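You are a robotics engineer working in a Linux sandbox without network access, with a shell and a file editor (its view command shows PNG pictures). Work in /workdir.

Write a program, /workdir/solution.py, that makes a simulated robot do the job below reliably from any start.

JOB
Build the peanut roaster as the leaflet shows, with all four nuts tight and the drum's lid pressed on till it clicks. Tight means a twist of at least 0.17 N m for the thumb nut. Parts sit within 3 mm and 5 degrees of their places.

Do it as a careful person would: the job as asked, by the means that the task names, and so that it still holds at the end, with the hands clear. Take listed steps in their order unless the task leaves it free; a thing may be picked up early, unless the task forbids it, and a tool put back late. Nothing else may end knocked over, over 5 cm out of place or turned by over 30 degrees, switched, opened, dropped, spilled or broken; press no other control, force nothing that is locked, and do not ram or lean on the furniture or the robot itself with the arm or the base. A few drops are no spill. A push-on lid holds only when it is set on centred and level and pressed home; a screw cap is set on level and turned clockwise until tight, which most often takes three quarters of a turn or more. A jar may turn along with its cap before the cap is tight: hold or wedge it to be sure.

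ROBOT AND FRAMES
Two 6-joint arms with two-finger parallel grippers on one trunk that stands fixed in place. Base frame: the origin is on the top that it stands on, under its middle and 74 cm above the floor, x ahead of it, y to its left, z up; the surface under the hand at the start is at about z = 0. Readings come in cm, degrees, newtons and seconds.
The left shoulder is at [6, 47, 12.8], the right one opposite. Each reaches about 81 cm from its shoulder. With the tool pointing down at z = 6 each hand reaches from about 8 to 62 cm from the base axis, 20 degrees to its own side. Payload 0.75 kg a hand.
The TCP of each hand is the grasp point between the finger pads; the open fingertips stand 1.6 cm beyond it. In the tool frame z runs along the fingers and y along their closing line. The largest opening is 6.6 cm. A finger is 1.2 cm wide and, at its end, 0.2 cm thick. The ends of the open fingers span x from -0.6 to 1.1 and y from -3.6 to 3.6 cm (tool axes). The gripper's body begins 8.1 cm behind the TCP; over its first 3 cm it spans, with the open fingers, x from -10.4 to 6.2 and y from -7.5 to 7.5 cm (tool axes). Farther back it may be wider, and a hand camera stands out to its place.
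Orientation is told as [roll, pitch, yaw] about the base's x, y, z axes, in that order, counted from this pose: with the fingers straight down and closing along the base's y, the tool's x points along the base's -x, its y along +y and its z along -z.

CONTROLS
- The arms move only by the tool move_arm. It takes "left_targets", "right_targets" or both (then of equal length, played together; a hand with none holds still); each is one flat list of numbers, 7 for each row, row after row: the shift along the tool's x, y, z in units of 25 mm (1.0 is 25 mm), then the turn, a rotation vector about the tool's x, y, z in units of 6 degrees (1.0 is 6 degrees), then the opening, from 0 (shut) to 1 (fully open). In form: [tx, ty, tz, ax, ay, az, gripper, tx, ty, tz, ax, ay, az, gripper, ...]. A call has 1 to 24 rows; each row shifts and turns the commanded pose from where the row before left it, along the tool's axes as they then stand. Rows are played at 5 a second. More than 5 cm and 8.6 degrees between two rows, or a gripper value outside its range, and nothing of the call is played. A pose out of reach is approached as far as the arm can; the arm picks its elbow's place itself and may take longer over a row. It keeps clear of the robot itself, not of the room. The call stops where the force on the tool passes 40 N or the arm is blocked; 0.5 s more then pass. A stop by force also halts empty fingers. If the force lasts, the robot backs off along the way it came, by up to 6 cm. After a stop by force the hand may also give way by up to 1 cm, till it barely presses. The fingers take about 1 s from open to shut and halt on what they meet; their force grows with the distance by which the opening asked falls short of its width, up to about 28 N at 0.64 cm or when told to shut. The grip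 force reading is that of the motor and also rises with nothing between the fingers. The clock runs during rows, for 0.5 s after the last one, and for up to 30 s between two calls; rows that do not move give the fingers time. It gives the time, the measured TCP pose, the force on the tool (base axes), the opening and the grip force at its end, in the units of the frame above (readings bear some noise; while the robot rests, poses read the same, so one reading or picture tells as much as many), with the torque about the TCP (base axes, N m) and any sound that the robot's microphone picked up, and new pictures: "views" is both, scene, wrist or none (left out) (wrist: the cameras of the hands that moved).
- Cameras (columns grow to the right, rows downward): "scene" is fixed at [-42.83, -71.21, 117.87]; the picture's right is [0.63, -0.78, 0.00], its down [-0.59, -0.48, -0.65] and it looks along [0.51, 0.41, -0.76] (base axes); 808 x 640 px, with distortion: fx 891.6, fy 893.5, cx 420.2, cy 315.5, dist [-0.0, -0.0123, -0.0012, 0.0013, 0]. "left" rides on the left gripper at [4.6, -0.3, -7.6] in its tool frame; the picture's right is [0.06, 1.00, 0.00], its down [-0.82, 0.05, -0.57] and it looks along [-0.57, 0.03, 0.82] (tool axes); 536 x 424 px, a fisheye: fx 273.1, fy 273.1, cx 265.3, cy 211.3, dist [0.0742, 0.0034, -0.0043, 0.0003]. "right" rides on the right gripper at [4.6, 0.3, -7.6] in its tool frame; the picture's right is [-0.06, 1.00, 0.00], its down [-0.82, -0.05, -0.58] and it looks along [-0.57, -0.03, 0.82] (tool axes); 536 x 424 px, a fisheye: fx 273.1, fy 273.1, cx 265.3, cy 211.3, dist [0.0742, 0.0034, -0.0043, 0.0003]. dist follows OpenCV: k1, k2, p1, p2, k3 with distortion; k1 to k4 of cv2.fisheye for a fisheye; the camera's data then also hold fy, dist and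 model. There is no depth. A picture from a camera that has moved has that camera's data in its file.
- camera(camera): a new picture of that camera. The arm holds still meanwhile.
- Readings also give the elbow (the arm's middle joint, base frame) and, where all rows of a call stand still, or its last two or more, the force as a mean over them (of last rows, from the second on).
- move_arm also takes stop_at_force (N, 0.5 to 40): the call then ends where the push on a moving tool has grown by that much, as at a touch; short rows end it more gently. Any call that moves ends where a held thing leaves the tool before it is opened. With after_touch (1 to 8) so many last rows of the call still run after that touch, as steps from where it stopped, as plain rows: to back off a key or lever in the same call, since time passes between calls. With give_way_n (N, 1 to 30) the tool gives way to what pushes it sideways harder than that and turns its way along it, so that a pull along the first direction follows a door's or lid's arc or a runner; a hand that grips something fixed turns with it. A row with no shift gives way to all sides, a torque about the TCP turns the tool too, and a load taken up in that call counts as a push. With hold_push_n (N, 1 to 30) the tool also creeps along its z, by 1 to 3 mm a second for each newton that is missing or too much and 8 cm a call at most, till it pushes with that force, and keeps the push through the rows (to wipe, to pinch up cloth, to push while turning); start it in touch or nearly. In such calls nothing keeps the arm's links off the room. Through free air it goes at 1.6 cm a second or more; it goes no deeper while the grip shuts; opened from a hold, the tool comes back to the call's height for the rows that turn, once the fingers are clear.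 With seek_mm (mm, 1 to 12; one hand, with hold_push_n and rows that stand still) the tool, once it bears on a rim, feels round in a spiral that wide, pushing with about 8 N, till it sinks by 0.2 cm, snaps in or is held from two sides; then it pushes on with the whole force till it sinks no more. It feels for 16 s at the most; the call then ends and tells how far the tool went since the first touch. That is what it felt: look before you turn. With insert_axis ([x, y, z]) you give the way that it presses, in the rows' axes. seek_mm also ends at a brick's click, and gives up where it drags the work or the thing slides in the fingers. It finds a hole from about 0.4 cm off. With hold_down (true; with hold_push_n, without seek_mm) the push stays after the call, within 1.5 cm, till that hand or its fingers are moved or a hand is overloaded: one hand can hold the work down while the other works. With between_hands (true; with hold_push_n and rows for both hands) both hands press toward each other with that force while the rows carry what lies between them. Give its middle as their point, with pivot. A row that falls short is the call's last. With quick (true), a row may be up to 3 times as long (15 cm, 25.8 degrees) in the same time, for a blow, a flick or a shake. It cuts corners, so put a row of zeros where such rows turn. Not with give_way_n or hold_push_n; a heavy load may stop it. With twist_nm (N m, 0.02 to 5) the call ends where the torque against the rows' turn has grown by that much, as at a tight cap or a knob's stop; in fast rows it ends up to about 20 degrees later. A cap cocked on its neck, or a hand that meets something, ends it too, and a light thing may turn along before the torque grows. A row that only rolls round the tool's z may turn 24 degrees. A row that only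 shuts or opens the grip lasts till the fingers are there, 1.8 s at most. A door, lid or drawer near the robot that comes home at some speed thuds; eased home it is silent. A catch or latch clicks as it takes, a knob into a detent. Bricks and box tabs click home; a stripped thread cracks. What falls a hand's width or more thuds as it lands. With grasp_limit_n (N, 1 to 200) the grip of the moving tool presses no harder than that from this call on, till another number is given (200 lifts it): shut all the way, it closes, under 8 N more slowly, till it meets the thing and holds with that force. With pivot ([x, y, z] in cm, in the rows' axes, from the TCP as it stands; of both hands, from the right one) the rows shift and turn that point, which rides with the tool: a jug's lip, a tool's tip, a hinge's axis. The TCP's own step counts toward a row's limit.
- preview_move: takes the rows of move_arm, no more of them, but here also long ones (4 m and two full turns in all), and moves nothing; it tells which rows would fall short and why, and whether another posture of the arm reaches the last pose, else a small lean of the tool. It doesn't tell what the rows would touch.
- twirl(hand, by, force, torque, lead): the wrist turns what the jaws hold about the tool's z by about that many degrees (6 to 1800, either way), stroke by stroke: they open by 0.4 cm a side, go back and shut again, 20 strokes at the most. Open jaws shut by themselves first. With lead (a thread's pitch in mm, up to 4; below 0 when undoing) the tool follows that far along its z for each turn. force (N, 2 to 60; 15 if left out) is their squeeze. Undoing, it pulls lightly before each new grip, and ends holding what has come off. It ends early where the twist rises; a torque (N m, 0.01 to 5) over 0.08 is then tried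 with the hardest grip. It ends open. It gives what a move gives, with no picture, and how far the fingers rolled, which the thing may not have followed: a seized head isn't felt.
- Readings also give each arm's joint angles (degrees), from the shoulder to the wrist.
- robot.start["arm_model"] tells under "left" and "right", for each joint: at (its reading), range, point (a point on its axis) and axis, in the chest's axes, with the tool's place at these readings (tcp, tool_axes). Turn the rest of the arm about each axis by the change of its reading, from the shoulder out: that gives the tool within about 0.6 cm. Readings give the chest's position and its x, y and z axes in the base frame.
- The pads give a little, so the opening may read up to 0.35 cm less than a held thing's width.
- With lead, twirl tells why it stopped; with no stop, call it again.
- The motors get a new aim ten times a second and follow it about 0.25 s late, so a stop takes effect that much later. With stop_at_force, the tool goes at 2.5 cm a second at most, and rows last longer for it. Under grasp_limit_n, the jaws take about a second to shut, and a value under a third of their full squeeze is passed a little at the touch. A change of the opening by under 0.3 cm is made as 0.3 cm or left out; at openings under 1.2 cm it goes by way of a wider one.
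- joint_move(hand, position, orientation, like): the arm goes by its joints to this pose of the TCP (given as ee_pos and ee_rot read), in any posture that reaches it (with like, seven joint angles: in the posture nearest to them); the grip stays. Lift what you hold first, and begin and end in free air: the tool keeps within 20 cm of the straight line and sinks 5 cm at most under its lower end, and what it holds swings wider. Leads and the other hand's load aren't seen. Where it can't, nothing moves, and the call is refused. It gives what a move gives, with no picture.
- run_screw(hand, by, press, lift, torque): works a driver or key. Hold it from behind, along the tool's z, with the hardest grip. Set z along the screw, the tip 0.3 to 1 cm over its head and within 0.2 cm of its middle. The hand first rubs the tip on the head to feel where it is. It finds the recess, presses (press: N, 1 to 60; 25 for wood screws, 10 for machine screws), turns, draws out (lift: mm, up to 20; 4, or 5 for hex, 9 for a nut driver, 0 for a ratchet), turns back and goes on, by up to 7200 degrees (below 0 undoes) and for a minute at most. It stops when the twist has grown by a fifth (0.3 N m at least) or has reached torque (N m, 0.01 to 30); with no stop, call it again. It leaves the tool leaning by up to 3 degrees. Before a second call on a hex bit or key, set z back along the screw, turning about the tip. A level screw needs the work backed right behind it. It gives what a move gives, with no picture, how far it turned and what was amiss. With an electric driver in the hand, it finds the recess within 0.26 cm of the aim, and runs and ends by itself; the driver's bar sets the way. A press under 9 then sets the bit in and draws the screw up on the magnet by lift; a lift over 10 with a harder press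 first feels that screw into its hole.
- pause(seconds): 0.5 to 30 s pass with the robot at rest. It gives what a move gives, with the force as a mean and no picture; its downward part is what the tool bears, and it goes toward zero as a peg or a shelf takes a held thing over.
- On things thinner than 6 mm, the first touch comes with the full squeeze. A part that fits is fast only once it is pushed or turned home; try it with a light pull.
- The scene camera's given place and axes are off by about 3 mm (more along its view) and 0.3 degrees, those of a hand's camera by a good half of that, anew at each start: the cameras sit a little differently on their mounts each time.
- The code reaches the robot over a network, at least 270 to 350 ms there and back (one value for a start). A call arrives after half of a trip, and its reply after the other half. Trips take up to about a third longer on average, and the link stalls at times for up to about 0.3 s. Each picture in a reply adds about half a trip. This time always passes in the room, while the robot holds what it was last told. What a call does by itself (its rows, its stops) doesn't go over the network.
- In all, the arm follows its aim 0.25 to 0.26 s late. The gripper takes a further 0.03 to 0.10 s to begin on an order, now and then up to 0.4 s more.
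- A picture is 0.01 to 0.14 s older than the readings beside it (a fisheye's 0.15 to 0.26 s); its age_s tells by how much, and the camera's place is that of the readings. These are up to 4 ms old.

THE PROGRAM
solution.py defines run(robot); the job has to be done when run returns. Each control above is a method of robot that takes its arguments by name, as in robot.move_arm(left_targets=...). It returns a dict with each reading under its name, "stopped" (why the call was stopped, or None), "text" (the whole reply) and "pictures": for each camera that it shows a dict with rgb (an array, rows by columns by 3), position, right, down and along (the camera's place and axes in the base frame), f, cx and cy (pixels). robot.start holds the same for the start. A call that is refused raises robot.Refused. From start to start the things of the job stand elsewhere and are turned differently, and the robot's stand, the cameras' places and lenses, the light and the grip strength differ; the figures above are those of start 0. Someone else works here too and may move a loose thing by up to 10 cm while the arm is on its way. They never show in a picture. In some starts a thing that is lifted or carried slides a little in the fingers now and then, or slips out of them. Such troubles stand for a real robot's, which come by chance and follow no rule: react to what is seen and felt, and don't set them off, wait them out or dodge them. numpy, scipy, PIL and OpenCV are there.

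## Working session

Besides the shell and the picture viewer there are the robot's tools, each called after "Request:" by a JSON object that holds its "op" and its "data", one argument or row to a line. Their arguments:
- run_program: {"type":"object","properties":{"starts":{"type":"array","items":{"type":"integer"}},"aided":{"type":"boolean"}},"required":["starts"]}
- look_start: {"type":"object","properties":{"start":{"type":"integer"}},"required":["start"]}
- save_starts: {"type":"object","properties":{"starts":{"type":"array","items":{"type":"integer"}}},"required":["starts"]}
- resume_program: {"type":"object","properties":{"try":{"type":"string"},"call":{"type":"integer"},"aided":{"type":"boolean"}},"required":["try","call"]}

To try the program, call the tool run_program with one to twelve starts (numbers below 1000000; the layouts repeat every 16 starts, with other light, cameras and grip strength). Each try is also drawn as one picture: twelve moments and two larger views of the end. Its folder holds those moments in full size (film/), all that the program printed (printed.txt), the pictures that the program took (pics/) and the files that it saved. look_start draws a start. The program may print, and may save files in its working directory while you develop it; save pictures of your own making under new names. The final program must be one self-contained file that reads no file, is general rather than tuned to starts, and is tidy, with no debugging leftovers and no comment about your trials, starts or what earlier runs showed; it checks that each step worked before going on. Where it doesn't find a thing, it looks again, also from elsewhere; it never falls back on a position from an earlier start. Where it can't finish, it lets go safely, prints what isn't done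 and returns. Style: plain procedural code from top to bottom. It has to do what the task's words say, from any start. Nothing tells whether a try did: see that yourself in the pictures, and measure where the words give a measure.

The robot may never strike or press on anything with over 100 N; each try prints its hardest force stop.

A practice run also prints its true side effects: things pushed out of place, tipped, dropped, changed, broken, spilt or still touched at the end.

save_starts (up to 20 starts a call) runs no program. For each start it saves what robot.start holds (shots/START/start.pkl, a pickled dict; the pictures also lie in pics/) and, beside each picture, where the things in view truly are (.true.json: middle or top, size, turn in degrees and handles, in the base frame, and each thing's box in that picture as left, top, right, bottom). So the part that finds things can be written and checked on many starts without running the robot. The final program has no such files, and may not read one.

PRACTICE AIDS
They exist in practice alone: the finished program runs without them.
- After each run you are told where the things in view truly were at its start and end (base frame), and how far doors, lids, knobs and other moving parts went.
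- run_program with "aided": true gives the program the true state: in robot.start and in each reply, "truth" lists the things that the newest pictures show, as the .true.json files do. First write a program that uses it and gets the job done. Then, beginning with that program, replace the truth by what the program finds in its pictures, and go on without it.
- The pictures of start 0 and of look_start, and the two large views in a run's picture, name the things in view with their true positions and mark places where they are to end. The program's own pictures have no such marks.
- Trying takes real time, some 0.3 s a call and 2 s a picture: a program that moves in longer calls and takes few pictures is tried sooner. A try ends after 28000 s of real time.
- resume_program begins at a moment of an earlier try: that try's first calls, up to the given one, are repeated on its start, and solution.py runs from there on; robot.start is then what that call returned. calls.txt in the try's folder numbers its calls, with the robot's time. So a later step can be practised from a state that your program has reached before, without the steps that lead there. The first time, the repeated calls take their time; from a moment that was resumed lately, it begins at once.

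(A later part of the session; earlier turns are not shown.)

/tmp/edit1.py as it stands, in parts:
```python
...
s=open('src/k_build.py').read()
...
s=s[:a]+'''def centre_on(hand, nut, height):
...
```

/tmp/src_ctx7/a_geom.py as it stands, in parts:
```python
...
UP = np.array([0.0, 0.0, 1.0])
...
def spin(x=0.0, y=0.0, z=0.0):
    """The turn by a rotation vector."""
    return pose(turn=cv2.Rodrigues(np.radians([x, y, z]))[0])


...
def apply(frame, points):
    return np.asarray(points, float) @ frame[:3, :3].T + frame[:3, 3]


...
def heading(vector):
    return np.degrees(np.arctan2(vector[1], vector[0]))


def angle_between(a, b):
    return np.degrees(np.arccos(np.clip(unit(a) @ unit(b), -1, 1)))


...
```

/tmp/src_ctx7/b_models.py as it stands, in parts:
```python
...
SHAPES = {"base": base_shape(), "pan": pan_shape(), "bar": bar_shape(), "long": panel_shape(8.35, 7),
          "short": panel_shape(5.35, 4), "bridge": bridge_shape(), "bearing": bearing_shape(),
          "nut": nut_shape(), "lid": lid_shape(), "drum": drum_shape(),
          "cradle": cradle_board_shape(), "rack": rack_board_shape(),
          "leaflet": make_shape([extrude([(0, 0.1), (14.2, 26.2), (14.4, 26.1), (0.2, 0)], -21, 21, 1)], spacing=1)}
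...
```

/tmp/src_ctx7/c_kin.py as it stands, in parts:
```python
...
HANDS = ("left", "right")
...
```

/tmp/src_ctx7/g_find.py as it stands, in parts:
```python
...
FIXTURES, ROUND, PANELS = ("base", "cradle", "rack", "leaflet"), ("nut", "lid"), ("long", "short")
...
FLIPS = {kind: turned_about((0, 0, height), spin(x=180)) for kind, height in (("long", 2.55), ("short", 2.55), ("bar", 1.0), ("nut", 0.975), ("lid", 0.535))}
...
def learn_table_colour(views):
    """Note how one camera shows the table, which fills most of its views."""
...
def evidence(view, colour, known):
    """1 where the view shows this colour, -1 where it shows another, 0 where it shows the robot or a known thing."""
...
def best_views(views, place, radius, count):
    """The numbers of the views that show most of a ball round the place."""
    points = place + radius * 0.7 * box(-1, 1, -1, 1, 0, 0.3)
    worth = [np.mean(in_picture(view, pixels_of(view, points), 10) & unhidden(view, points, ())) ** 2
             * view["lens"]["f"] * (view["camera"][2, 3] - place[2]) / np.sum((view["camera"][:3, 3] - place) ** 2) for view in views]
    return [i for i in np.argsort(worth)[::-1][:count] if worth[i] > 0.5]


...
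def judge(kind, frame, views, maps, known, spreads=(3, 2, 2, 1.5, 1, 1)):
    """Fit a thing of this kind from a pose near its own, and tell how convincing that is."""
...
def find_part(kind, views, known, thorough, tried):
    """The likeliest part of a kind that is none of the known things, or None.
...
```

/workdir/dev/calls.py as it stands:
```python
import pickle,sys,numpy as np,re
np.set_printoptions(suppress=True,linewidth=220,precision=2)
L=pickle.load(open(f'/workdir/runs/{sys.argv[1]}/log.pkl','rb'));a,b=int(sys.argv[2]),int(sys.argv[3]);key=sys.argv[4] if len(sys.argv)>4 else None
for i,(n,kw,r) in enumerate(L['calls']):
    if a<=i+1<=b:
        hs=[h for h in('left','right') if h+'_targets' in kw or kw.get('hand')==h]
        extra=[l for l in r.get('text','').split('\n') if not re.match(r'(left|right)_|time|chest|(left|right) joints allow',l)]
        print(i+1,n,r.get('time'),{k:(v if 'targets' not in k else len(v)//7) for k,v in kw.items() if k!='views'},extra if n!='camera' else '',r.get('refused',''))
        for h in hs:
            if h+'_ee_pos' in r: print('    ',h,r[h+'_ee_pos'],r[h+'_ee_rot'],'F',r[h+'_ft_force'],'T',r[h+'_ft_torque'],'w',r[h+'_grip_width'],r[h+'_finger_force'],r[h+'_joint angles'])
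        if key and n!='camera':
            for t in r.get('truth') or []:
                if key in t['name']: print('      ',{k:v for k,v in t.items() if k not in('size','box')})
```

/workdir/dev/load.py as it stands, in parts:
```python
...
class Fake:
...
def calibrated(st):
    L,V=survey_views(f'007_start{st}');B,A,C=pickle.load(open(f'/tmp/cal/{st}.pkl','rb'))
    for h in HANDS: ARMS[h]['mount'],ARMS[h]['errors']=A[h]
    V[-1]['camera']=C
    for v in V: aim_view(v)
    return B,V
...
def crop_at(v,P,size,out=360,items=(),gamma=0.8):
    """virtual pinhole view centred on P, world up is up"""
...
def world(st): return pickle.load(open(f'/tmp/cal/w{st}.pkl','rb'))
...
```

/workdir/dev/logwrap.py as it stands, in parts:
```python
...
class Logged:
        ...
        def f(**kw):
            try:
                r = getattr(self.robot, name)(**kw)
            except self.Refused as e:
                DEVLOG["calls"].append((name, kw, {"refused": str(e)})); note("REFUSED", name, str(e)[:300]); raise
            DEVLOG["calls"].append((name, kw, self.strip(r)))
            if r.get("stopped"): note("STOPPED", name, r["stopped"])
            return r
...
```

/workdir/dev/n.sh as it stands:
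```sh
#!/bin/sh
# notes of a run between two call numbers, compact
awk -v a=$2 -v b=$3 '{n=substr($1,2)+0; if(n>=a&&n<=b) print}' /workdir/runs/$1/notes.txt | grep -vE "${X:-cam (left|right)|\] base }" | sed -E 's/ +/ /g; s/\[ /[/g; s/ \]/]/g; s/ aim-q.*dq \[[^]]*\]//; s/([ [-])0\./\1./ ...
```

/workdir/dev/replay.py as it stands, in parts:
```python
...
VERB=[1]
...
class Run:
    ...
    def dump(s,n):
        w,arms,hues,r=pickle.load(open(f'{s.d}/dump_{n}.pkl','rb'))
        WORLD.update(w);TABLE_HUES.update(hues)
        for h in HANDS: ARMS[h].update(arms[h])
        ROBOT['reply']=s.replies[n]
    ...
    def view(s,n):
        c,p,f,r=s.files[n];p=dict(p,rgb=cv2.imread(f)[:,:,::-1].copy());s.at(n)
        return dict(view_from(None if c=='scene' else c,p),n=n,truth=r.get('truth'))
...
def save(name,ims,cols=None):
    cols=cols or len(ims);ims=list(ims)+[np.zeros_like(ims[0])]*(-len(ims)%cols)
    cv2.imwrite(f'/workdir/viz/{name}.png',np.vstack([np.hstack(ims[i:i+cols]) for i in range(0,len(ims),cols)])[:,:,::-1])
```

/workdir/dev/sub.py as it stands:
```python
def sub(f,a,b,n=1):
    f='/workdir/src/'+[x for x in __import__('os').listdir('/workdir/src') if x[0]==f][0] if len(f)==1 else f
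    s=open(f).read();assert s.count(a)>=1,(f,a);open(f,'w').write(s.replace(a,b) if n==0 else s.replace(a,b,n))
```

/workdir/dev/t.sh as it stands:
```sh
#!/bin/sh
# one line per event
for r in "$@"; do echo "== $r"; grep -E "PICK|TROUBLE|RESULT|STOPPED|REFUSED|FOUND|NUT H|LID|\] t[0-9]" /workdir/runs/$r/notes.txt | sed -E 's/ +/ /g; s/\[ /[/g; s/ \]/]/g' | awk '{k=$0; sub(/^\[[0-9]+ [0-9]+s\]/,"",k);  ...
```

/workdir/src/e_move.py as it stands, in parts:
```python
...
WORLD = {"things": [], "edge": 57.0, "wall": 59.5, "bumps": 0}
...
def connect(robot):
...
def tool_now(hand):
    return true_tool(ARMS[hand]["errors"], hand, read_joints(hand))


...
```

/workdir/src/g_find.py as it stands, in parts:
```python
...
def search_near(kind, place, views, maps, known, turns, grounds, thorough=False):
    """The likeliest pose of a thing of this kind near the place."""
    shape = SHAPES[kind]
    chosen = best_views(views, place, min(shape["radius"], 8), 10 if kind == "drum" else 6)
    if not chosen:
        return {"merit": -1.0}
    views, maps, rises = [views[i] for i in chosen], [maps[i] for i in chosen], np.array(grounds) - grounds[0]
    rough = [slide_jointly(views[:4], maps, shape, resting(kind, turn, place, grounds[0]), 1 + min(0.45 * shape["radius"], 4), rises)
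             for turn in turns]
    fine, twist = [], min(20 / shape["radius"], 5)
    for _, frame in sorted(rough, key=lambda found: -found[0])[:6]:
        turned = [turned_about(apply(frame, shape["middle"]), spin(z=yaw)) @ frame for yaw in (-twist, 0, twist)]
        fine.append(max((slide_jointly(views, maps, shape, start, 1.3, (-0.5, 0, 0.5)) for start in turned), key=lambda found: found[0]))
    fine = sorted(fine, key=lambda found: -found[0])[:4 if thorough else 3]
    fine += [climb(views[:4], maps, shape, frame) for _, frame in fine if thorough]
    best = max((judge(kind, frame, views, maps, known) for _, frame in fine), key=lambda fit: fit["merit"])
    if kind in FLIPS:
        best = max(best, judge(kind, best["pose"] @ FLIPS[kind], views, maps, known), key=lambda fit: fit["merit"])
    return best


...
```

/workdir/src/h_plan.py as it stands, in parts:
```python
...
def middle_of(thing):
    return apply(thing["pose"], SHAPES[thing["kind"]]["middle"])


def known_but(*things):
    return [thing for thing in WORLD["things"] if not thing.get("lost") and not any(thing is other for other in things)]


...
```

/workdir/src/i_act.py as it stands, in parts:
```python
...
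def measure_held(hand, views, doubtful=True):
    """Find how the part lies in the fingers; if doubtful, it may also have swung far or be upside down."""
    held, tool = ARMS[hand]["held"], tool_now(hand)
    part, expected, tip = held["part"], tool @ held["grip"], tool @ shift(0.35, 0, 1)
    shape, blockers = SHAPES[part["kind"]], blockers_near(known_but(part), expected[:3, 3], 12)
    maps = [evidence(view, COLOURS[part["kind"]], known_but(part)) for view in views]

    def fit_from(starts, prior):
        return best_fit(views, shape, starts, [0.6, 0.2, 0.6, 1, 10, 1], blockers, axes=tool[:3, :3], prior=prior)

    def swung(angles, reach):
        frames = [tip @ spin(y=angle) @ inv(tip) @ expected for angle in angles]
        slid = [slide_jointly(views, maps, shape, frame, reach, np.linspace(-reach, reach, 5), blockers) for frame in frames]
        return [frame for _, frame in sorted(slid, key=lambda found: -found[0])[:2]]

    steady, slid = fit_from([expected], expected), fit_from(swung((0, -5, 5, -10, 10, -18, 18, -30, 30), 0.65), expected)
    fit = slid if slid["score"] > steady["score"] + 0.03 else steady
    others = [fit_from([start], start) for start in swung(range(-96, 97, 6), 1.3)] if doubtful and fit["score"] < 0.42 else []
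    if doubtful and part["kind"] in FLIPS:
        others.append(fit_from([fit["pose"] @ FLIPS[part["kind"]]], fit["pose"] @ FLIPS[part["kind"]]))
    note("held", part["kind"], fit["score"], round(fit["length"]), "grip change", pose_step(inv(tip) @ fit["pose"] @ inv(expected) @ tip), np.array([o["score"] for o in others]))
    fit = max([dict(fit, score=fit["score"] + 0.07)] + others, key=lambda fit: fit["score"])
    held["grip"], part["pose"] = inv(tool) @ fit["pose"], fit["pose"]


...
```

```bash
cd /workdir; W=130 dev/t.sh 021_start1; grep "firm" runs/021_start1/notes.txt | sed -E 's/ +/ /g' | cut -c1-120
```

```text
== 021_start1
[0 755s] PICK nut left [18.51 19.04 -0.05] 6.86 stopover w 2.40
[13 788s] PICK nut right [16. -0.5 0.] 0.64 final w 2.40
[37 830s] RESULT nut 0.56 386 [-0.06 -0. 0. 0.43 -1.58 0.]
[157 1023s] NUT HEIGHT 7.12 0.57
[158 1026s] PICK nut left [27.94 32.13 1.06] 4.94 final w 2.40
[170 1048s] PICK nut right [16. -0.5 0.] 0.27 final w 2.40
[194 1087s] RESULT nut 0.57 363 [-0.01 0.01 -0.1 1.05 -1.24 0.01]
[293 1257s] NUT HEIGHT 6.99 0.56
[294 1260s] PICK nut left [24.91 51.19 -0.04] 0.71 final w 2.40
[334 1316s] RESULT nut 0.55 384 [-0.02 0.01 0.03 1.84 -0.21 -0.07]
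[466 1521s] NUT HEIGHT 6.81 0.56
[467 1523s] PICK nut left [19.44 45.15 -0.03] 7.25 stopover w 2.40
[479 1549s] PICK nut left [16. 4. 0.] 0.21 final w 2.40
[520 1600s] RESULT nut 0.51 348 [0.02 -0.11 -0.14 -0.33 0.78 -0.02]
[630 1784s] NUT HEIGHT 6.99 0.48
[631 1788s] PICK bearing left [35.16 21.85 0.99] 4.29 final w 2.20
[660 1840s] RESULT bearing 0.59 910 [0.07 -0.06 0. -0.23 -0.9 -0.52]
[661 1842s] PICK bearing left [15.64 25.3 -0.] 0.50 final w 2.20
[691 1888s] RESULT bearing 0.49 863 [-0.02 -0.04 -0.15 -1.48 -0.75 0.1]
[692 1891s] PICK drum left [46.44 34.79 7.94] 1.18 final w 4.06
[700 1904s] TROUBLE the drum was not where it had been seen
[707 1913s] FOUND drum 0.69 [46.49 34.79 7.84] tilt 0.62 true [-0.1 -0.2 0.1] tilt 0
[707 1913s] PICK drum left [46.49 34.79 7.84] 3.27 final w 4.06
[732 1960s] RESULT drum 0.51 3146 [-0.06 0.01 0.06 -0. -0.12 -0.16]
[733 1964s] PICK lid left [15.25 36.39 0.12] 1.50 final w 1.40
[746 1990s] TROUBLE the lid has slid in the fingers
[767 2052s] FOUND lid 0.75 [13.9 -5.41 0.07] tilt 1.43 
[767 2052s] PICK lid left [13.9 -5.41 0.07] 0.79 final w 1.40
[804 2128s] LID 0.40 [0.03 -0.02 0.04 -1.8 1. 0.05] 0.19 -0.08 [0]
[118 980s] firm 35 [ 0. 0.03 0.05 0.06 0.04 -0.02] 2.13 
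[126 990s] firm 35 [ 0. 0.02 0.03 0.01 0.04 -0.01] 2.27 
[141 1006s] firm 20 [0. 0.03 0.05 0.16 0.21 0.29 0.34] 2.13 
[153 1020s] firm -21 [0. 0.26 0.3 ] 2.13 
[264 1223s] firm 35 [0. 0.02 0.05 0.01 0.01 0.06] 2.24 
[274 1235s] firm 35 [0. 0.08 0.04 0.05 0.05 0.03] 2.27 
[283 1246s] firm 39 [ 0. 0.03 0.05 -0.02 0.02 0.21 0.3 ] 2.13 
[289 1254s] firm -3 [0. 0.14 0.05 0.33] 2.13 
[440 1490s] firm 35 [0. 0.05 0.09 0.03 0.02 0.06] 2.13 
[450 1502s] firm 35 [ 0. 0.02 0.01 0. -0.02 0.03] 2.27 
[458 1512s] firm 5 [0. 0.11 0.02 0.22 0.22 0.31] 2.13 
[462 1518s] firm -25 [0. 0.34] 2.20 
[595 1739s] firm 35 [0. 0.03 0.02 0.05 0.03 0.04] 2.13 
[606 1755s] firm 35 [0. 0.06 0. 0.03 0.07 0.03] 2.27 
[614 1764s] firm 35 [0. 0.04 0.06 0.01 0.02 0.03] 2.20 
[622 1775s] firm 16 [0. 0.04 0.04 0.15 0.24 0.31] 2.20 
[626 1781s] firm -25 [0. 0.34] 2.17 
```

View /workdir/runs/021_start1/film.png

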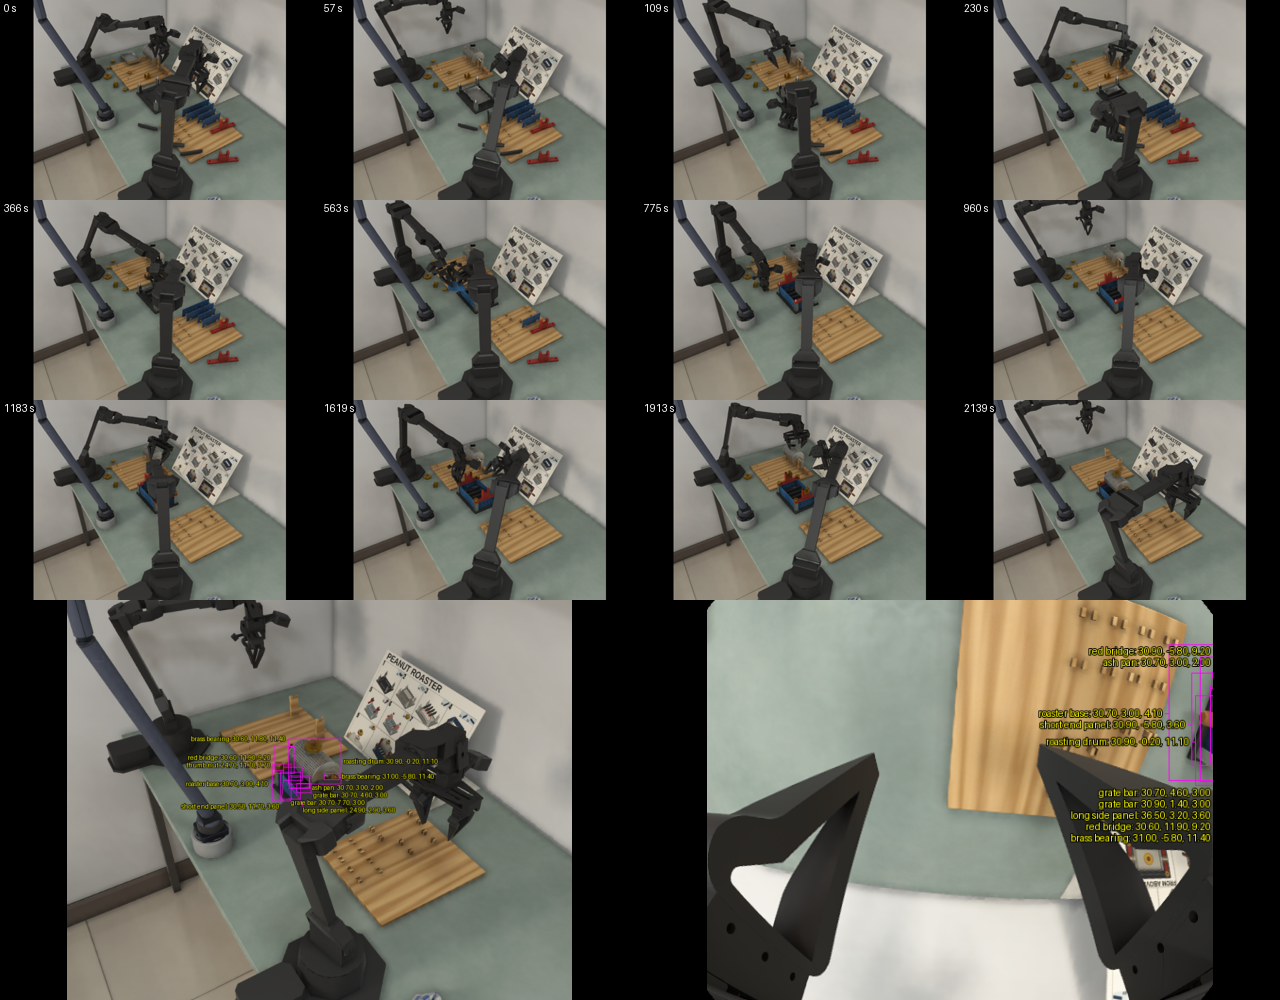

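```bash
cd /workdir && W=170 dev/n.sh 021_start1 692 712; echo; W=170 dev/n.sh 021_start1 733 768;  echo; W=150 dev/n.sh 021_start1 785 807; echo; W=150 dev/n.sh 021_start1 40 70 | cut -c1-140
```

```text
[692 1891s] CHECKPOINT ('done', 'bearing')
[692 1891s] PICK drum left [46.44 34.79 7.94] 1.18 final w 4.06
[694 1894s] look drum merit .65 .40 moved [-.07 -.03 -.12 -.16 .51 .59]
[697 1898s] look drum merit .51 .31 moved [.07 .04 .02 .04 .08 -.2]
[697 1898s] reach drum [-.01 -.18 -.19 -.04 -.22 -.25] [-.3, .4, 2.7]
[698 1900s] shut drum .00 11.60
[700 1904s] TROUBLE the drum was not where it had been seen
[707 1913s] FOUND drum .69 [46.49 34.79 7.84] tilt .62 true [-.1 -.2 .1] tilt 0
[707 1913s] PICK drum left [46.49 34.79 7.84] 3.27 final w 4.06
[709 1920s] look drum merit .83 .57 moved [.07 .04 . -.65 .01 -.66]
[712 1924s] look drum merit .86 .61 moved [-.05 .03 . -.46 .46 .17]
[712 1924s] reach drum [.12 .01 -.22 .04 -.96 .25] [.4, .6, 2.0]

[733 1964s] CHECKPOINT ('done', 'drum')
[733 1964s] PICK lid left [15.25 36.39 .12] 1.50 final w 1.40
[735 1967s] look lid merit .74 .46 moved [-.04 .07 -.03 2.71 .33 .12]
[738 1971s] look lid merit .72 .45 moved [.07 .07 -.02 1.04 -.05 .16]
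[738 1971s] reach lid [.17 .04 -.13 .7 -.91 .51] [.2, .9, 7.1]
[739 1973s] shut lid 1.44 24.70
[744 1990s] q [-67.1 19.41 67.68 14.85 80.46 122.54]
[746 1990s] held lid .43 806 grip change [.05 .03 .01 -.29 1.69 -.11] [.54]
[746 1990s] off [.27 .11 3.64 -2.08 -1.8 -.02]
[746 1990s] TROUBLE the lid has slid in the fingers
[748 2008s] held lid .76 211 grip change [.06 -.1 .1 .04 -3.83 .01] [.49]
[767 2052s] FOUND lid .75 [13.9 -5.41 .07] tilt 1.43 
[767 2052s] PICK lid left [13.9 -5.41 .07] .79 final w 1.40

[785 2097s] slide [. .25 .] .30 -> [-.09 .41 .76 1.55 -.08 -.] F [-2.1, 3.2, -1.2] 
[786 2099s] slide [.1 .25 .] .20 -> [.23 .11 .8 .8 -.73 .14] F [-.8, .8, 1.8] 
[787 2101s] slide [.1 -.25 .] .20 -> [.18 -.29 .84 .02 -.56 .03] F [-1.1, .9, .4] 
[788 2102s] slide [-.1 -.25 .] .10 -> [.02 -.34 .79 .23 .4 .23] F [-1.9, 4.4, 2.3] 
[789 2104s] slide [-.1 .25 .] .10 -> [-.22 .16 .68 1.41 .65 -.35] F [.0, -1.2, .5] 
[790 2106s] slide None .03 -> [-.25 .34 .46 1.92 .64 -.36] F [-1.2, 1.8, .3] 
[791 2107s] slide [.03 .25 .] -.00 -> [.03 .33 .29 2.02 -.28 .11] F [-1.4, -.8, -.1] 
[792 2109s] press .50 [.3 -.17 .08 -.48 -.06 .3] [1.1, -2.9, 4.5] [2]
[793 2110s] press .90 [.27 -.2 -.01 -1.16 .18 .66] [-2.1, 4.1, 8.8] [2]
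[794 2112s] press 1.30 [.03 -.18 -.09 -1.37 .21 .95] [.3, 1.7, 14.8] heard: snap [0]
[796 2118s] roll -1 -1.14 [3] [-2.5, 4.8, -2.4]
[797 2119s] roll -1 -.19 [2] [-1.9, 4.0, -2.5]
[798 2120s] roll -1 .79 [1] [-2.1, 3.3, -.7]
[799 2122s] roll -1 1.94 [0] [-3.2, 4.1, -4.2]
[804 2128s] LID .40 [.03 -.02 .04 -1.8 1. .05] .19 -.08 [0]
[805 2132s] CHECKPOINT ('done', 'lid')

[42 839s] look nut merit .87 .57 moved [.03 -.02 .08 .46 .67 -.03]
[42 839s] reach nut [-.1 . -. .21 .67 -.17] [1.1, -.4, 2.3]
[44 842s] look nut merit .87 .56 moved [-.01 .02 . .2 .34 -.01]
[44 842s] c [.25 .01] 8.34 lead -.17 Tz -.01 w 3.33 .10 [] [([30.7, 2.9], -89.0)] []
[46 844s] look nut merit .87 .57 moved [.01 . . .22 .14 -.01]
[46 844s] c [.21 .02] 8.25 lead -.14 Tz -.03 w 3.33 .00 [] [([30.7, 2.9], -89.0)] []
[53 859s] look nut merit .85 .55 moved [.01 .05 . .2 -. -.01]
[53 859s] c [.04 -.03] 7.89 lead -.55 Tz -.03 w 3.29 .00 [] [([30.7, 2.9], -89.0)] []
[55 861s] look nut merit .81 .52 moved [-.02 -.01 . .05 -.01 -.01]
[55 861s] c [.23 -.03] 7.86 lead -.28 Tz -.02 w 3.29 .10 [] [([30.7, 2.9], -89.0)] []
[57 863s] look nut merit .84 .54 moved [-. .03 . .17 -.17 -.01]
[57 863s] c [.29 .02] 7.84 lead -.36 Tz .02 w 3.29 .00 [] [([30.7, 2.9], -89.0)] []
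[59 865s] look nut merit .87 .56 moved [.02 -.03 . .29 .1 -.]
[59 865s] c [.25 .11] 7.90 lead -.36 Tz -.01 w 3.29 .10 [] [([30.7, 2.9], -89.0)] []
[66 881s] look nut merit .86 .55 moved [-.03 -.01 . .1 -.1 -.]
[66 881s] c [.29 .12] 7.91 lead -.69 Tz .01 w 3.29 .00 [] [([30.7, 2.9], -89.0)] []
```

```bash
cd /workdir && ls runs/021_start1/pics | tail -75 | head -30 | tr '\n' ' '; cat dev/replay.py; python dev/calls.py 021_start1 692 700 drum | cut -c1-220
```

```text
857_left.png 859_left.json 859_left.png 861_left.json 861_left.png 869_left.json 869_left.png 871_left.json 871_left.png 873_left.json 873_left.png 881_left.json 881_left.png 888_left.json 888_left.png 890_left.json 890_left.png 892_left.json 892_left.png 894_left.json 894_left.png 902_left.json 902_left.png 904_left.json 904_left.png 906_left.json 906_left.png 908_left.json 908_left.png 915_left.json """load a run's views and a dump; all src loaded"""
import glob,pickle,os,sys
for _f in sorted(glob.glob('/workdir/src/[a-y]_*.py')): exec(open(_f).read())
exec(open('/workdir/dev/state.py').read())
_t=open('/workdir/dev/load.py').read().split('\n',2)[2];exec(_t)
np.set_printoptions(suppress=True,linewidth=220,precision=2)
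VERB=[1]
def note(*w):
    if VERB[0]: print(*[("%.2f"%x) if isinstance(x,float) else x for x in w])
class Run:
    def __init__(s,name):
        s.d=f'/workdir/runs/{name}';s.L=pickle.load(open(s.d+'/log.pkl','rb'));s.files={}
        fs={c:sorted(glob.glob(f'{s.d}/pics/*_{c}.png'),key=lambda f:int(os.path.basename(f).split('_')[0])) for c in ('left','right','scene')}
        for c,p in s.L['start']['pictures'].items(): p['rgb']=cv2.imread(fs[c].pop(0))[:,:,::-1].copy()
        last=s.L['start'];s.replies={0:last}
        for i,(nm,kw,r) in enumerate(s.L['calls']):
            if 'time' in r: last=r
            s.replies[i+1]=last
            for c,p in (r.get('pictures') or {}).items(): s.files[i+1]=(c,p,fs[c].pop(0),r)
        connect(Fake(s.L['start']));DEVLOG['calls']=s.L['calls']
    def dump(s,n):
        w,arms,hues,r=pickle.load(open(f'{s.d}/dump_{n}.pkl','rb'))
        WORLD.update(w);TABLE_HUES.update(hues)
        for h in HANDS: ARMS[h].update(arms[h])
        ROBOT['reply']=s.replies[n]
    def at(s,n): ROBOT['reply']=s.replies[n]
    def view(s,n):
        c,p,f,r=s.files[n];p=dict(p,rgb=cv2.imread(f)[:,:,::-1].copy());s.at(n)
        return dict(view_from(None if c=='scene' else c,p),n=n,truth=r.get('truth'))
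    def truth(s,n,word):
        for k in range(n,0,-1):
            t=[t for t in s.L['calls'][k-1][2].get('truth') or [] if word in t['name']]
            if t: return t
DEVLOG={'calls':[]}
def save(name,ims,cols=None):
    cols=cols or len(ims);ims=list(ims)+[np.zeros_like(ims[0])]*(-len(ims)%cols)
    cv2.imwrite(f'/workdir/viz/{name}.png',np.vstack([np.hstack(ims[i:i+cols]) for i in range(0,len(ims),cols)])[:,:,::-1])
692 pause 1891.3 {'seconds': 0.5} ['stops so far: 2, the hardest at 50 N'] 
       {'name': 'roasting drum', 'centre': [46.5, 31.9, 7.6], 'yaw': -90.0, 'tilt': 0, 'foot_top_z': [1.4, 13.8]}
693 move_arm 1893.6 {'left_targets': 7} ['stops so far: 2, the hardest at 50 N'] 
     left [44.52, 35.45, 20.77] [-1.9, -5.4, 3.5] F [5.4, -1.1, 1.6] T [0.03, 0.12, 0.01] w 6.58 0.0 [16.7, 4.5, 0.0, 88.6, -0.1, 81.3, 20.1]
       {'name': 'roasting drum', 'centre': [46.5, 31.9, 7.6], 'yaw': -90.0, 'tilt': 0, 'foot_top_z': [1.4, 13.8]}
694 camera None {'camera': 'left'}  
695 move_arm 1896.0 {'left_targets': 5} ['stops so far: 2, the hardest at 50 N'] 
     left [44.58, 34.94, 16.64] [-2.1, -4.9, 3.5] F [0.0, -0.3, 2.1] T [0.1, 0.1, -0.02] w 6.26 0.1 [17.3, 6.1, 0.0, 94.5, 0.2, 74.2, 20.6]
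       {'name': 'roasting drum', 'centre': [46.5, 31.9, 7.6], 'yaw': -90.0, 'tilt': 0, 'foot_top_z': [1.4, 13.8]}
696 move_arm 1897.7 {'left_targets': 4} ['stops so far: 2, the hardest at 50 N'] 
     left [44.61, 34.84, 13.44] [-1.7, -4.7, 3.6] F [-0.3, 0.4, 2.7] T [0.07, 0.09, -0.05] w 6.26 0.1 [17.5, 7.8, 0.0, 98.4, -0.1, 68.9, 21.0]
       {'name': 'roasting drum', 'centre': [46.5, 31.9, 7.6], 'yaw': -90.0, 'tilt': 0, 'foot_top_z': [1.4, 13.8]}
697 camera None {'camera': 'left'}  
698 move_arm 1900.2 {'left_targets': 1} ['stops so far: 2, the hardest at 50 N'] 
     left [44.62, 34.85, 13.25] [-1.6, -4.5, 3.6] F [-0.7, 0.1, 1.3] T [0.06, 0.05, -0.04] w 0.0 11.6 [17.5, 8.0, 0.0, 98.5, -0.1, 68.8, 21.0]
       {'name': 'roasting drum', 'centre': [46.6, 31.8, 7.6], 'yaw': -90.0, 'tilt': 9, 'foot_top_z': [0.8, 14.4]}
699 move_arm 1902.4 {'left_targets': 1} ['stops so far: 2, the hardest at 50 N'] 
     left [44.55, 34.51, 13.25] [-1.9, -4.4, 3.5] F [0.1, -0.4, 1.0] T [-0.05, 0.01, 0.02] w 5.6 0.0 [17.9, 8.0, 0.0, 98.5, 0.2, 68.7, 21.1]
       {'name': 'roasting drum', 'centre': [46.6, 31.9, 7.6], 'yaw': -90.0, 'tilt': 3, 'foot_top_z': [1.2, 14.0]}
700 move_arm 1904.3 {'left_targets': 5} ['stops so far: 2, the hardest at 50 N'] 
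     left [44.42, 34.56, 20.18] [-2.5, -5.4, 3.7] F [0.4, -0.8, -2.8] T [0.0, -0.11, -0.02] w 5.6 0.0 [17.8, 4.7, 0.0, 89.4, 0.4, 80.0, 21.3]
       {'name': 'roasting drum', 'centre': [46.6, 31.9, 7.6], 'yaw': -90.0, 'tilt': 0, 'foot_top_z': [1.4, 13.8]}
```

```bash
cd /workdir && sed -n 3,60p dev/load.py; python - <<'EOF'
exec(open('/workdir/dev/replay.py').read())
R=Run('021_start1');R.dump(700)
d=[t for t in WORLD['things'] if t['kind']=='drum'][0]
print(d['pose'])
ims=[]
for n in (694,697):
    v=R.view(n);print(tool_now('left'))
    im=v['lens']['rgb'].copy()
    ims.append(im)
save('a',ims)
EOF
```

```text
def load_run(name):
    """-> log, list of (call number, camera, picture, reply before)"""
    d=f'/workdir/runs/{name}'
    L=pickle.load(open(d+'/log.pkl','rb'))
    files={c:sorted(glob.glob(f'{d}/pics/*_{c}.png'),key=lambda f:int(os.path.basename(f).split('_')[0])) for c in ('left','right','scene')}
    def rgb(n,c):
        f=files[c].pop(0)
        return cv2.imread(f)[:,:,::-1].copy()
    for c,p in L['start']['pictures'].items(): p['rgb']=rgb(0,c)
    out=[];last=L['start']
    for i,(nm,kw,r) in enumerate(L['calls']):
        if 'time' in r: last=r
        for c,p in (r.get('pictures') or {}).items():
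            p['rgb']=rgb(i+1,c);out.append((i+1,c,p,last,r))
    return L,out
class Fake:
    def __init__(s,start): s.start=start
def survey_views(name):
    L,P=load_run(name);connect(Fake(L['start']));V=[]
    for n,c,p,last,r in P:
        ROBOT['reply']=last;V.append(dict(view_from(None if c=='scene' else c,p),n=n,truth=r.get('truth')))
    return L,V
DEBUG=True
def truth_pose(t):
    return t
KINDS={'roaster base':'base','ash pan':'pan','grate bar':'bar','long side panel':'long','short end panel':'short','red bridge':'bridge','brass bearing':'bearing','roasting drum':'drum','thumb nut':'nut'}
def truth_pose(t):
    k=KINDS[t['name']];yaw=t['yaw']+(90 if k in('bridge','bearing') else 0)
    return k,pose(t['centre'])@spin(z=yaw)@shift(*-SHAPES[k]['middle'])
def calibrated(st):
    L,V=survey_views(f'007_start{st}');B,A,C=pickle.load(open(f'/tmp/cal/{st}.pkl','rb'))
    for h in HANDS: ARMS[h]['mount'],ARMS[h]['errors']=A[h]
    V[-1]['camera']=C
    for v in V: aim_view(v)
    return B,V
def ortho(V,z,x,y,k=8,frame=np.eye(4),best=None):
    Y,X=np.meshgrid(np.arange(y[1],y[0],-1/k),np.arange(x[1],x[0],-1/k));P=apply(frame,np.stack([X,Y,0*Y+z],-1));ims=[];ws=[]
    for v in V:
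        if not v['hand']: continue
        px=pixels_of(v,P).astype(np.float32);m=np.zeros((424,536),np.uint8)
        for s,f in v['robot']: m|=silhouette(v,s,f)
        m=cv2.dilate(m,np.ones((9,9),np.uint8))
        ok=in_picture(v,px,8)&(cv2.remap(m,px,None,cv2.INTER_NEAREST)==0)
        im=cv2.remap(v['lens']['rgb'],px,None,cv2.INTER_CUBIC).astype(np.float32)
        d=v['camera'][:3,3]-P;w=(d[...,2]/norm(d,axis=-1)**2)**6*ok
        ims.append(im);ws.append(w)
    ims=np.array(ims);ws=np.array(ws)
    return ((ims*ws[...,None]).sum(0)/(ws.sum(0)[...,None]+1e-30)).astype(np.uint8)
def grid(im,x,y,k,step=5):
    im=np.ascontiguousarray(im)
    for a in range(int(np.ceil(x[0]/step))*step,int(x[1]),step):
        r=int((x[1]-a)*k);cv2.line(im,(0,r),(8,r),(255,255,0));cv2.putText(im,str(a),(10,r+4),0,0.35,(255,255,0))
    for a in range(int(np.ceil(y[0]/step))*step,int(y[1]),step):
        c=int((y[1]-a)*k);cv2.line(im,(c,0),(c,8),(255,255,0));cv2.putText(im,str(a),(c-8,20),0,0.35,(255,255,0))
    return im
def crop_at(v,P,size,out=360,items=(),gamma=0.8):
    """virtual pinhole view centred on P, world up is up"""
    eye=v['camera'][:3,3];f=unit(P-eye);r=unit(np.cross(f,UP));d=np.cross(f,r);dist=norm(P-eye)Traceback (most recent call last):
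  File "<stdin>", line 2, in <module>
  File "<string>", line 20, in __init__
  File "<string>", line 25, in connect
KeyError: 'left'
```

View /workdir/viz/a.png

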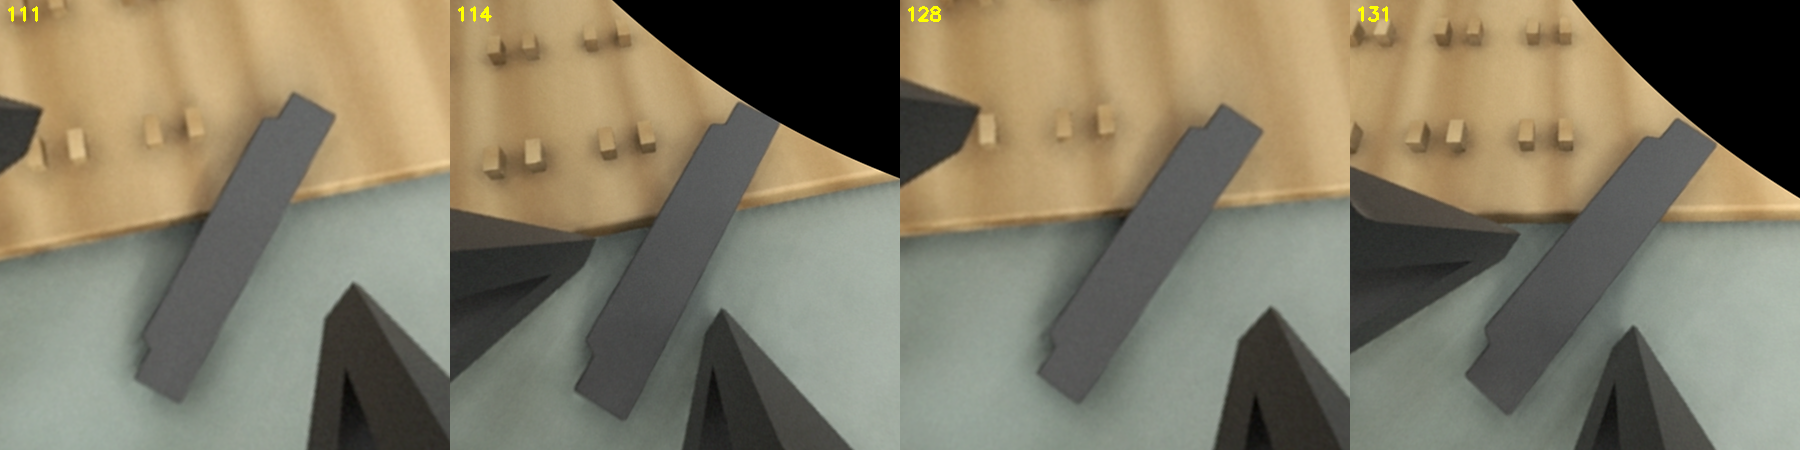

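```bash
cd /workdir && python - <<'EOF'
exec(open('dev/sub.py').read())
sub('dev/replay.py',"""        for c,p in s.L['start']['pictures'].items(): p['rgb']=cv2.imread(fs[c].pop(0))[:,:,::-1].copy()
""","""        first=s.L['start']
        if 'left' in first['pictures'] and first['time']<0.2:
            for c,p in first['pictures'].items(): p['rgb']=cv2.imread(fs[c].pop(0))[:,:,::-1].copy()
        else:
            first=pickle.load(open('/workdir/shots/%s/start.pkl'%name.split('start')[1],'rb'))
            for c in fs:
                k=sum(c in (r.get('pictures') or {}) for _,_,r in s.L['calls']);fs[c]=fs[c][len(fs[c])-k:]
""")
sub('dev/replay.py',"connect(Fake(s.L['start']))","connect(Fake(first))")
EOF
sed -n 60,75p dev/load.py
python - <<'EOF'
exec(open('/workdir/dev/replay.py').read())
R=Run('021_start1');R.dump(700)
d=[t for t in WORLD['things'] if t['kind']=='drum'][0]
print(d['pose'])
ims=[]
for n in (694,697):
    v=R.view(n);print(tool_now('left'))
    ims.append(crop_at(v,apply(d['pose'],[0,0,3]),18,500,[(SHAPES['drum'],d['pose'])]))
save('a',ims)
EOF
```

```text
    eye=v['camera'][:3,3];f=unit(P-eye);r=unit(np.cross(f,UP));d=np.cross(f,r);dist=norm(P-eye)
    a=(np.arange(out)-out/2+.5)*size/out;U,W=np.meshgrid(a,a)
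    px=pixels_of(v,P+U[...,None]*r+W[...,None]*d).astype(np.float32)
    im=cv2.remap((255*(v['lens']['rgb']/255.)**gamma).astype(np.uint8),px,None,cv2.INTER_CUBIC)
    for s,T,col in items:
        X=apply(T,s['points'][visible_edges(v,s,T)])-eye
        for p in np.c_[X@r,X@d]/(X@f)[:,None]*dist*out/size+out/2-.5: cv2.circle(im,(int(p[0]*16),int(p[1]*16)),12,col,-1,cv2.LINE_AA,4)
    return im
def seeing(V,P,n=4):
    c=[v for v in V if v['hand'] and in_picture(v,pixels_of(v,P[None]),30)[0] and unhidden(v,P[None],[])[0]]
    return sorted(c,key=lambda v:norm(v['camera'][:3,3]-P))[:n]
COL={'rack':(0,255,0),'cradle':(0,255,0),'leaflet':(0,255,0),'base':(0,255,0),'long':(255,255,0),'short':(0,255,255),'bar':(255,0,255),'drum':(255,0,0)}
def show(V,W,P,size,n=3,out=360):
    P=np.array(P,float);it=[(SHAPES[t['kind']],t['pose'],COL.get(t['kind'],(255,255,255))) for t in W if norm(t['pose'][:3,3]-P)<size]
    return [crop_at(v,P,size,out,it) for v in seeing(V,P,n)]
def world(st): return pickle.load(open(f'/tmp/cal/w{st}.pkl','rb'))
[[ 0.01 -0.91 -0.42 46.48]
 [ 1.    0.    0.01 34.79]
 [-0.01 -0.42  0.91  7.85]
 [ 0.    0.    0.    1.  ]]
[[-0.99  0.    0.1  44.49]
 [ 0.    1.   -0.01 35.3 ]
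 [-0.1  -0.01 -0.99 20.88]
 [ 0.    0.    0.    1.  ]]Traceback (most recent call last):
  File "<stdin>", line 8, in <module>
  File "<string>", line 62, in crop_at
ValueError: not enough values to unpack (expected 3, got 2)
```

View /workdir/viz/a.png

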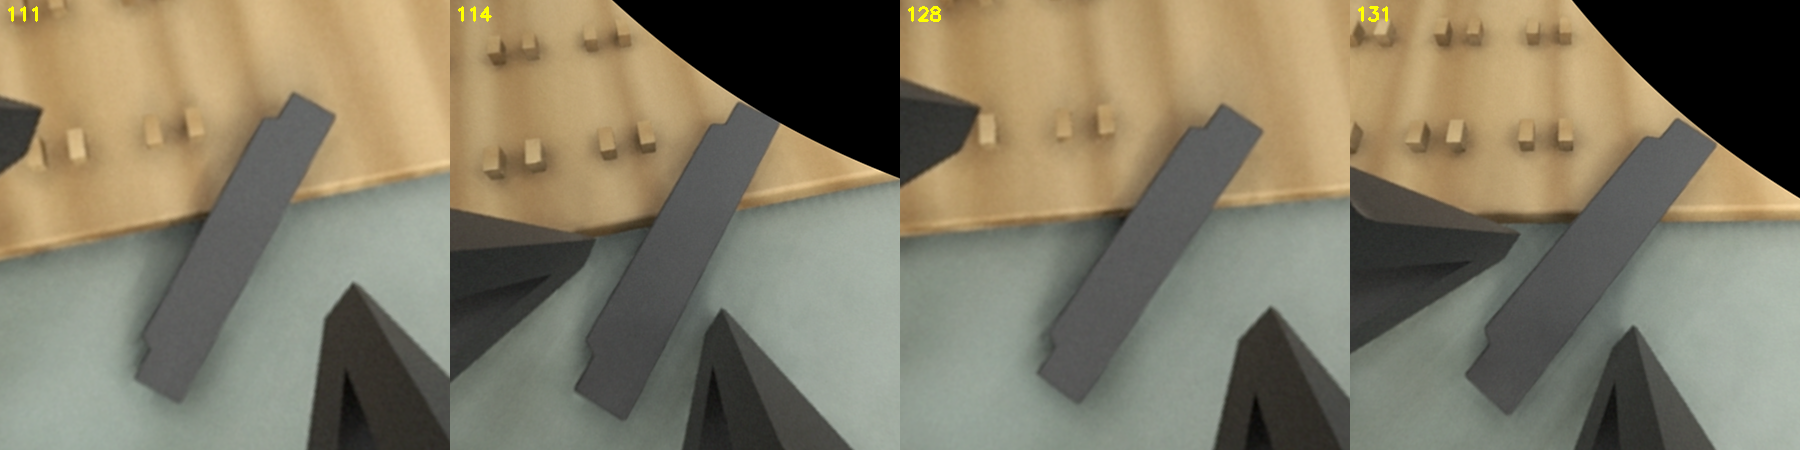

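```bash
cd /workdir && cat > /tmp/t1.py <<'EOF'
exec(open('/workdir/dev/replay.py').read())
VERB[0]=0
for st in map(int,sys.argv[1:]):
    B,V=calibrated(st);W=world(st);WORLD['things']=W
    for h in HANDS+(None,): learn_table_colour([v for v in V if v['hand']==h])
    d=[t for t in W if t['kind']=='drum'][0];known=known_but(d)
    tr=[t for v in V for t in v.get('truth') or [] if 'drum' in t['name']]
    ch=best_views(V,d['pose'][:3,3],8,10);vs=[V[i] for i in ch];maps=[evidence(v,'steel',known) for v in vs]
    t0=time.time()
    r=[judge('drum',d['pose']@spin(x=a),vs,maps,known) for a in range(-45,46,15)]
    print(st,'true',tr and tr[0]['tilt'],'had %.0f'%angle_between(d['pose'][:3,2],UP),' '.join('%.0f:%.2f'%(angle_between(f['pose'][:3,2],UP),f['merit']) for f in r),'%.0fs'%(time.time()-t0),flush=True)
EOF
sed -i '1a import time' /tmp/t1.py; OMP_NUM_THREADS=1 python /tmp/t1.py 0 1 2 3 4 5 > /tmp/o1 2>&1 & OMP_NUM_THREADS=1 python /tmp/t1.py 6 7 8 9 10 11; wait; cat /tmp/o1
```

```text
6 true 3 had 3 45:0.64 30:0.65 16:0.66 3:0.73 14:0.64 33:0.61 44:0.59 1s
7 true 7 had 5 46:0.63 32:0.63 16:0.63 7:0.72 15:0.60 32:0.62 45:0.60 2s
8 true 0 had 56 10:0.64 25:0.62 39:0.63 56:0.62 72:0.61 83:0.60 99:0.57 2s
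9 true 55 had 57 13:0.25 26:0.32 44:0.54 57:0.65 59:0.64 82:0.59 99:0.57 1s
10 true 3 had 2 45:0.60 29:0.61 14:0.62 3:0.69 16:0.61 33:0.60 46:0.58 2s
11 true 55 had 55 11:0.36 26:0.44 54:0.76 55:0.76 58:0.76 79:0.70 92:0.68 2s
0 true 0 had 0 43:0.54 31:0.56 14:0.57 0:0.72 16:0.61 31:0.61 45:0.61 2s
1 true 0 had 0 44:0.52 31:0.53 14:0.54 0:0.64 17:0.57 32:0.57 45:0.56 2s
2 true 0 had 0 45:0.58 31:0.59 14:0.61 0:0.72 15:0.62 31:0.62 45:0.62 2s
3 true 0 had 0 42:0.50 31:0.53 13:0.54 0:0.65 17:0.56 32:0.57 45:0.55 2s
4 true 0 had 0 44:0.59 31:0.60 14:0.63 0:0.73 15:0.64 32:0.63 45:0.62 2s
5 true 0 had 0 44:0.52 30:0.54 15:0.56 0:0.66 17:0.58 31:0.57 44:0.56 2s
```

```bash
cd /workdir && python - <<'EOF'
exec(open('dev/sub.py').read())
sub('g','''    if kind in FLIPS:
        best = max(best, judge(kind, best["pose"] @ FLIPS[kind], views, maps, known), key=lambda fit: fit["merit"])
    return best
''','''    alike = [FLIPS[kind]] if kind in FLIPS else []
    if kind == "drum" and best["merit"] > 0.4:
        alike = [flip @ spin(x=roll) for flip in (np.eye(4), FLIPS[kind]) for roll in range(-120, 121, 10)]
    return max([best] + [judge(kind, best["pose"] @ turn, views, maps, known) for turn in alike], key=lambda fit: fit["merit"])
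''')
sub('i','if doubtful and part["kind"] in FLIPS:','if doubtful and part["kind"] in FLIPS and not (part["kind"] == "lid" and held["final"]):')
EOF
cat > /tmp/t1.py <<'EOF'
exec(open('/workdir/dev/replay.py').read())
import time
VERB[0]=0
for st in map(int,sys.argv[1:]):
    B,V=calibrated(st);W=world(st);WORLD['things']=W
    for h in HANDS+(None,): learn_table_colour([v for v in V if v['hand']==h])
    known=[t for t in W if t['kind'] in FIXTURES+PANELS]
    tr=[t for v in V for t in v.get('truth') or [] if 'drum' in t['name']][0]
    t0=time.time();f=find_part('drum',V,known,False,{})
    print(st,'true',tr['tilt'],tr['centre'],tr['yaw'],'%.0f:%.2f'%(angle_between(f['pose'][:3,2],UP),f['merit']),middle_of(f),heading(f['pose'][:3,0]).round(),'%.0fs'%(time.time()-t0),flush=True)
    [t for t in W if t['kind']=='drum'][0].update(pose=f['pose']);pickle.dump(W,open(f'/tmp/cal/w{st}.pkl','wb'))
EOF
OMP_NUM_THREADS=1 python /tmp/t1.py 0 1 2 3 4 5 > /tmp/o1 2>&1 & OMP_NUM_THREADS=1 python /tmp/t1.py 6 7 8 9 10 11; wait; cat /tmp/o1
```

```text
6 true 3 [56.7, 36.6, 5.6] 18.0 3:0.73 [56.95 36.4   5.65] 17.0 20s
7 true 7 [51.7, 40.6, 5.2] 114.0 7:0.72 [51.9  40.56  5.19] 114.0 20s
8 true 0 [46.5, 31.9, 7.6] -90.0 1:0.73 [46.64 31.91  7.63] -90.0 21s
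9 true 55 [55.8, 42.9, 4.2] 117.0 57:0.65 [55.89 43.11  4.31] 117.0 24s
10 true 3 [57.6, 35.7, 5.6] 16.0 3:0.69 [58.13 35.44  5.65] 16.0 20s
11 true 55 [58.2, 39.2, 4.2] 87.0 55:0.76 [58.34 39.12  4.23] 87.0 16s
0 true 0 [46.5, 26.9, 7.6] -90.0 0:0.71 [45.81 26.71  7.68] -90.0 20s
1 true 0 [46.5, 31.9, 7.6] -90.0 0:0.66 [46.43 31.73  7.77] -90.0 19s
2 true 0 [46.5, 31.9, 7.6] -90.0 0:0.72 [46.18 31.75  7.68] -90.0 17s
3 true 0 [46.5, 26.9, 7.6] -90.0 0:0.65 [46.77 26.57  7.73] -91.0 20s
4 true 0 [46.5, 31.9, 7.6] -90.0 0:0.73 [46.68 31.9   7.73] -90.0 18s
5 true 0 [46.2, 32.7, 7.6] -92.0 0:0.66 [46.32 33.08  7.73] -92.0 17s
```

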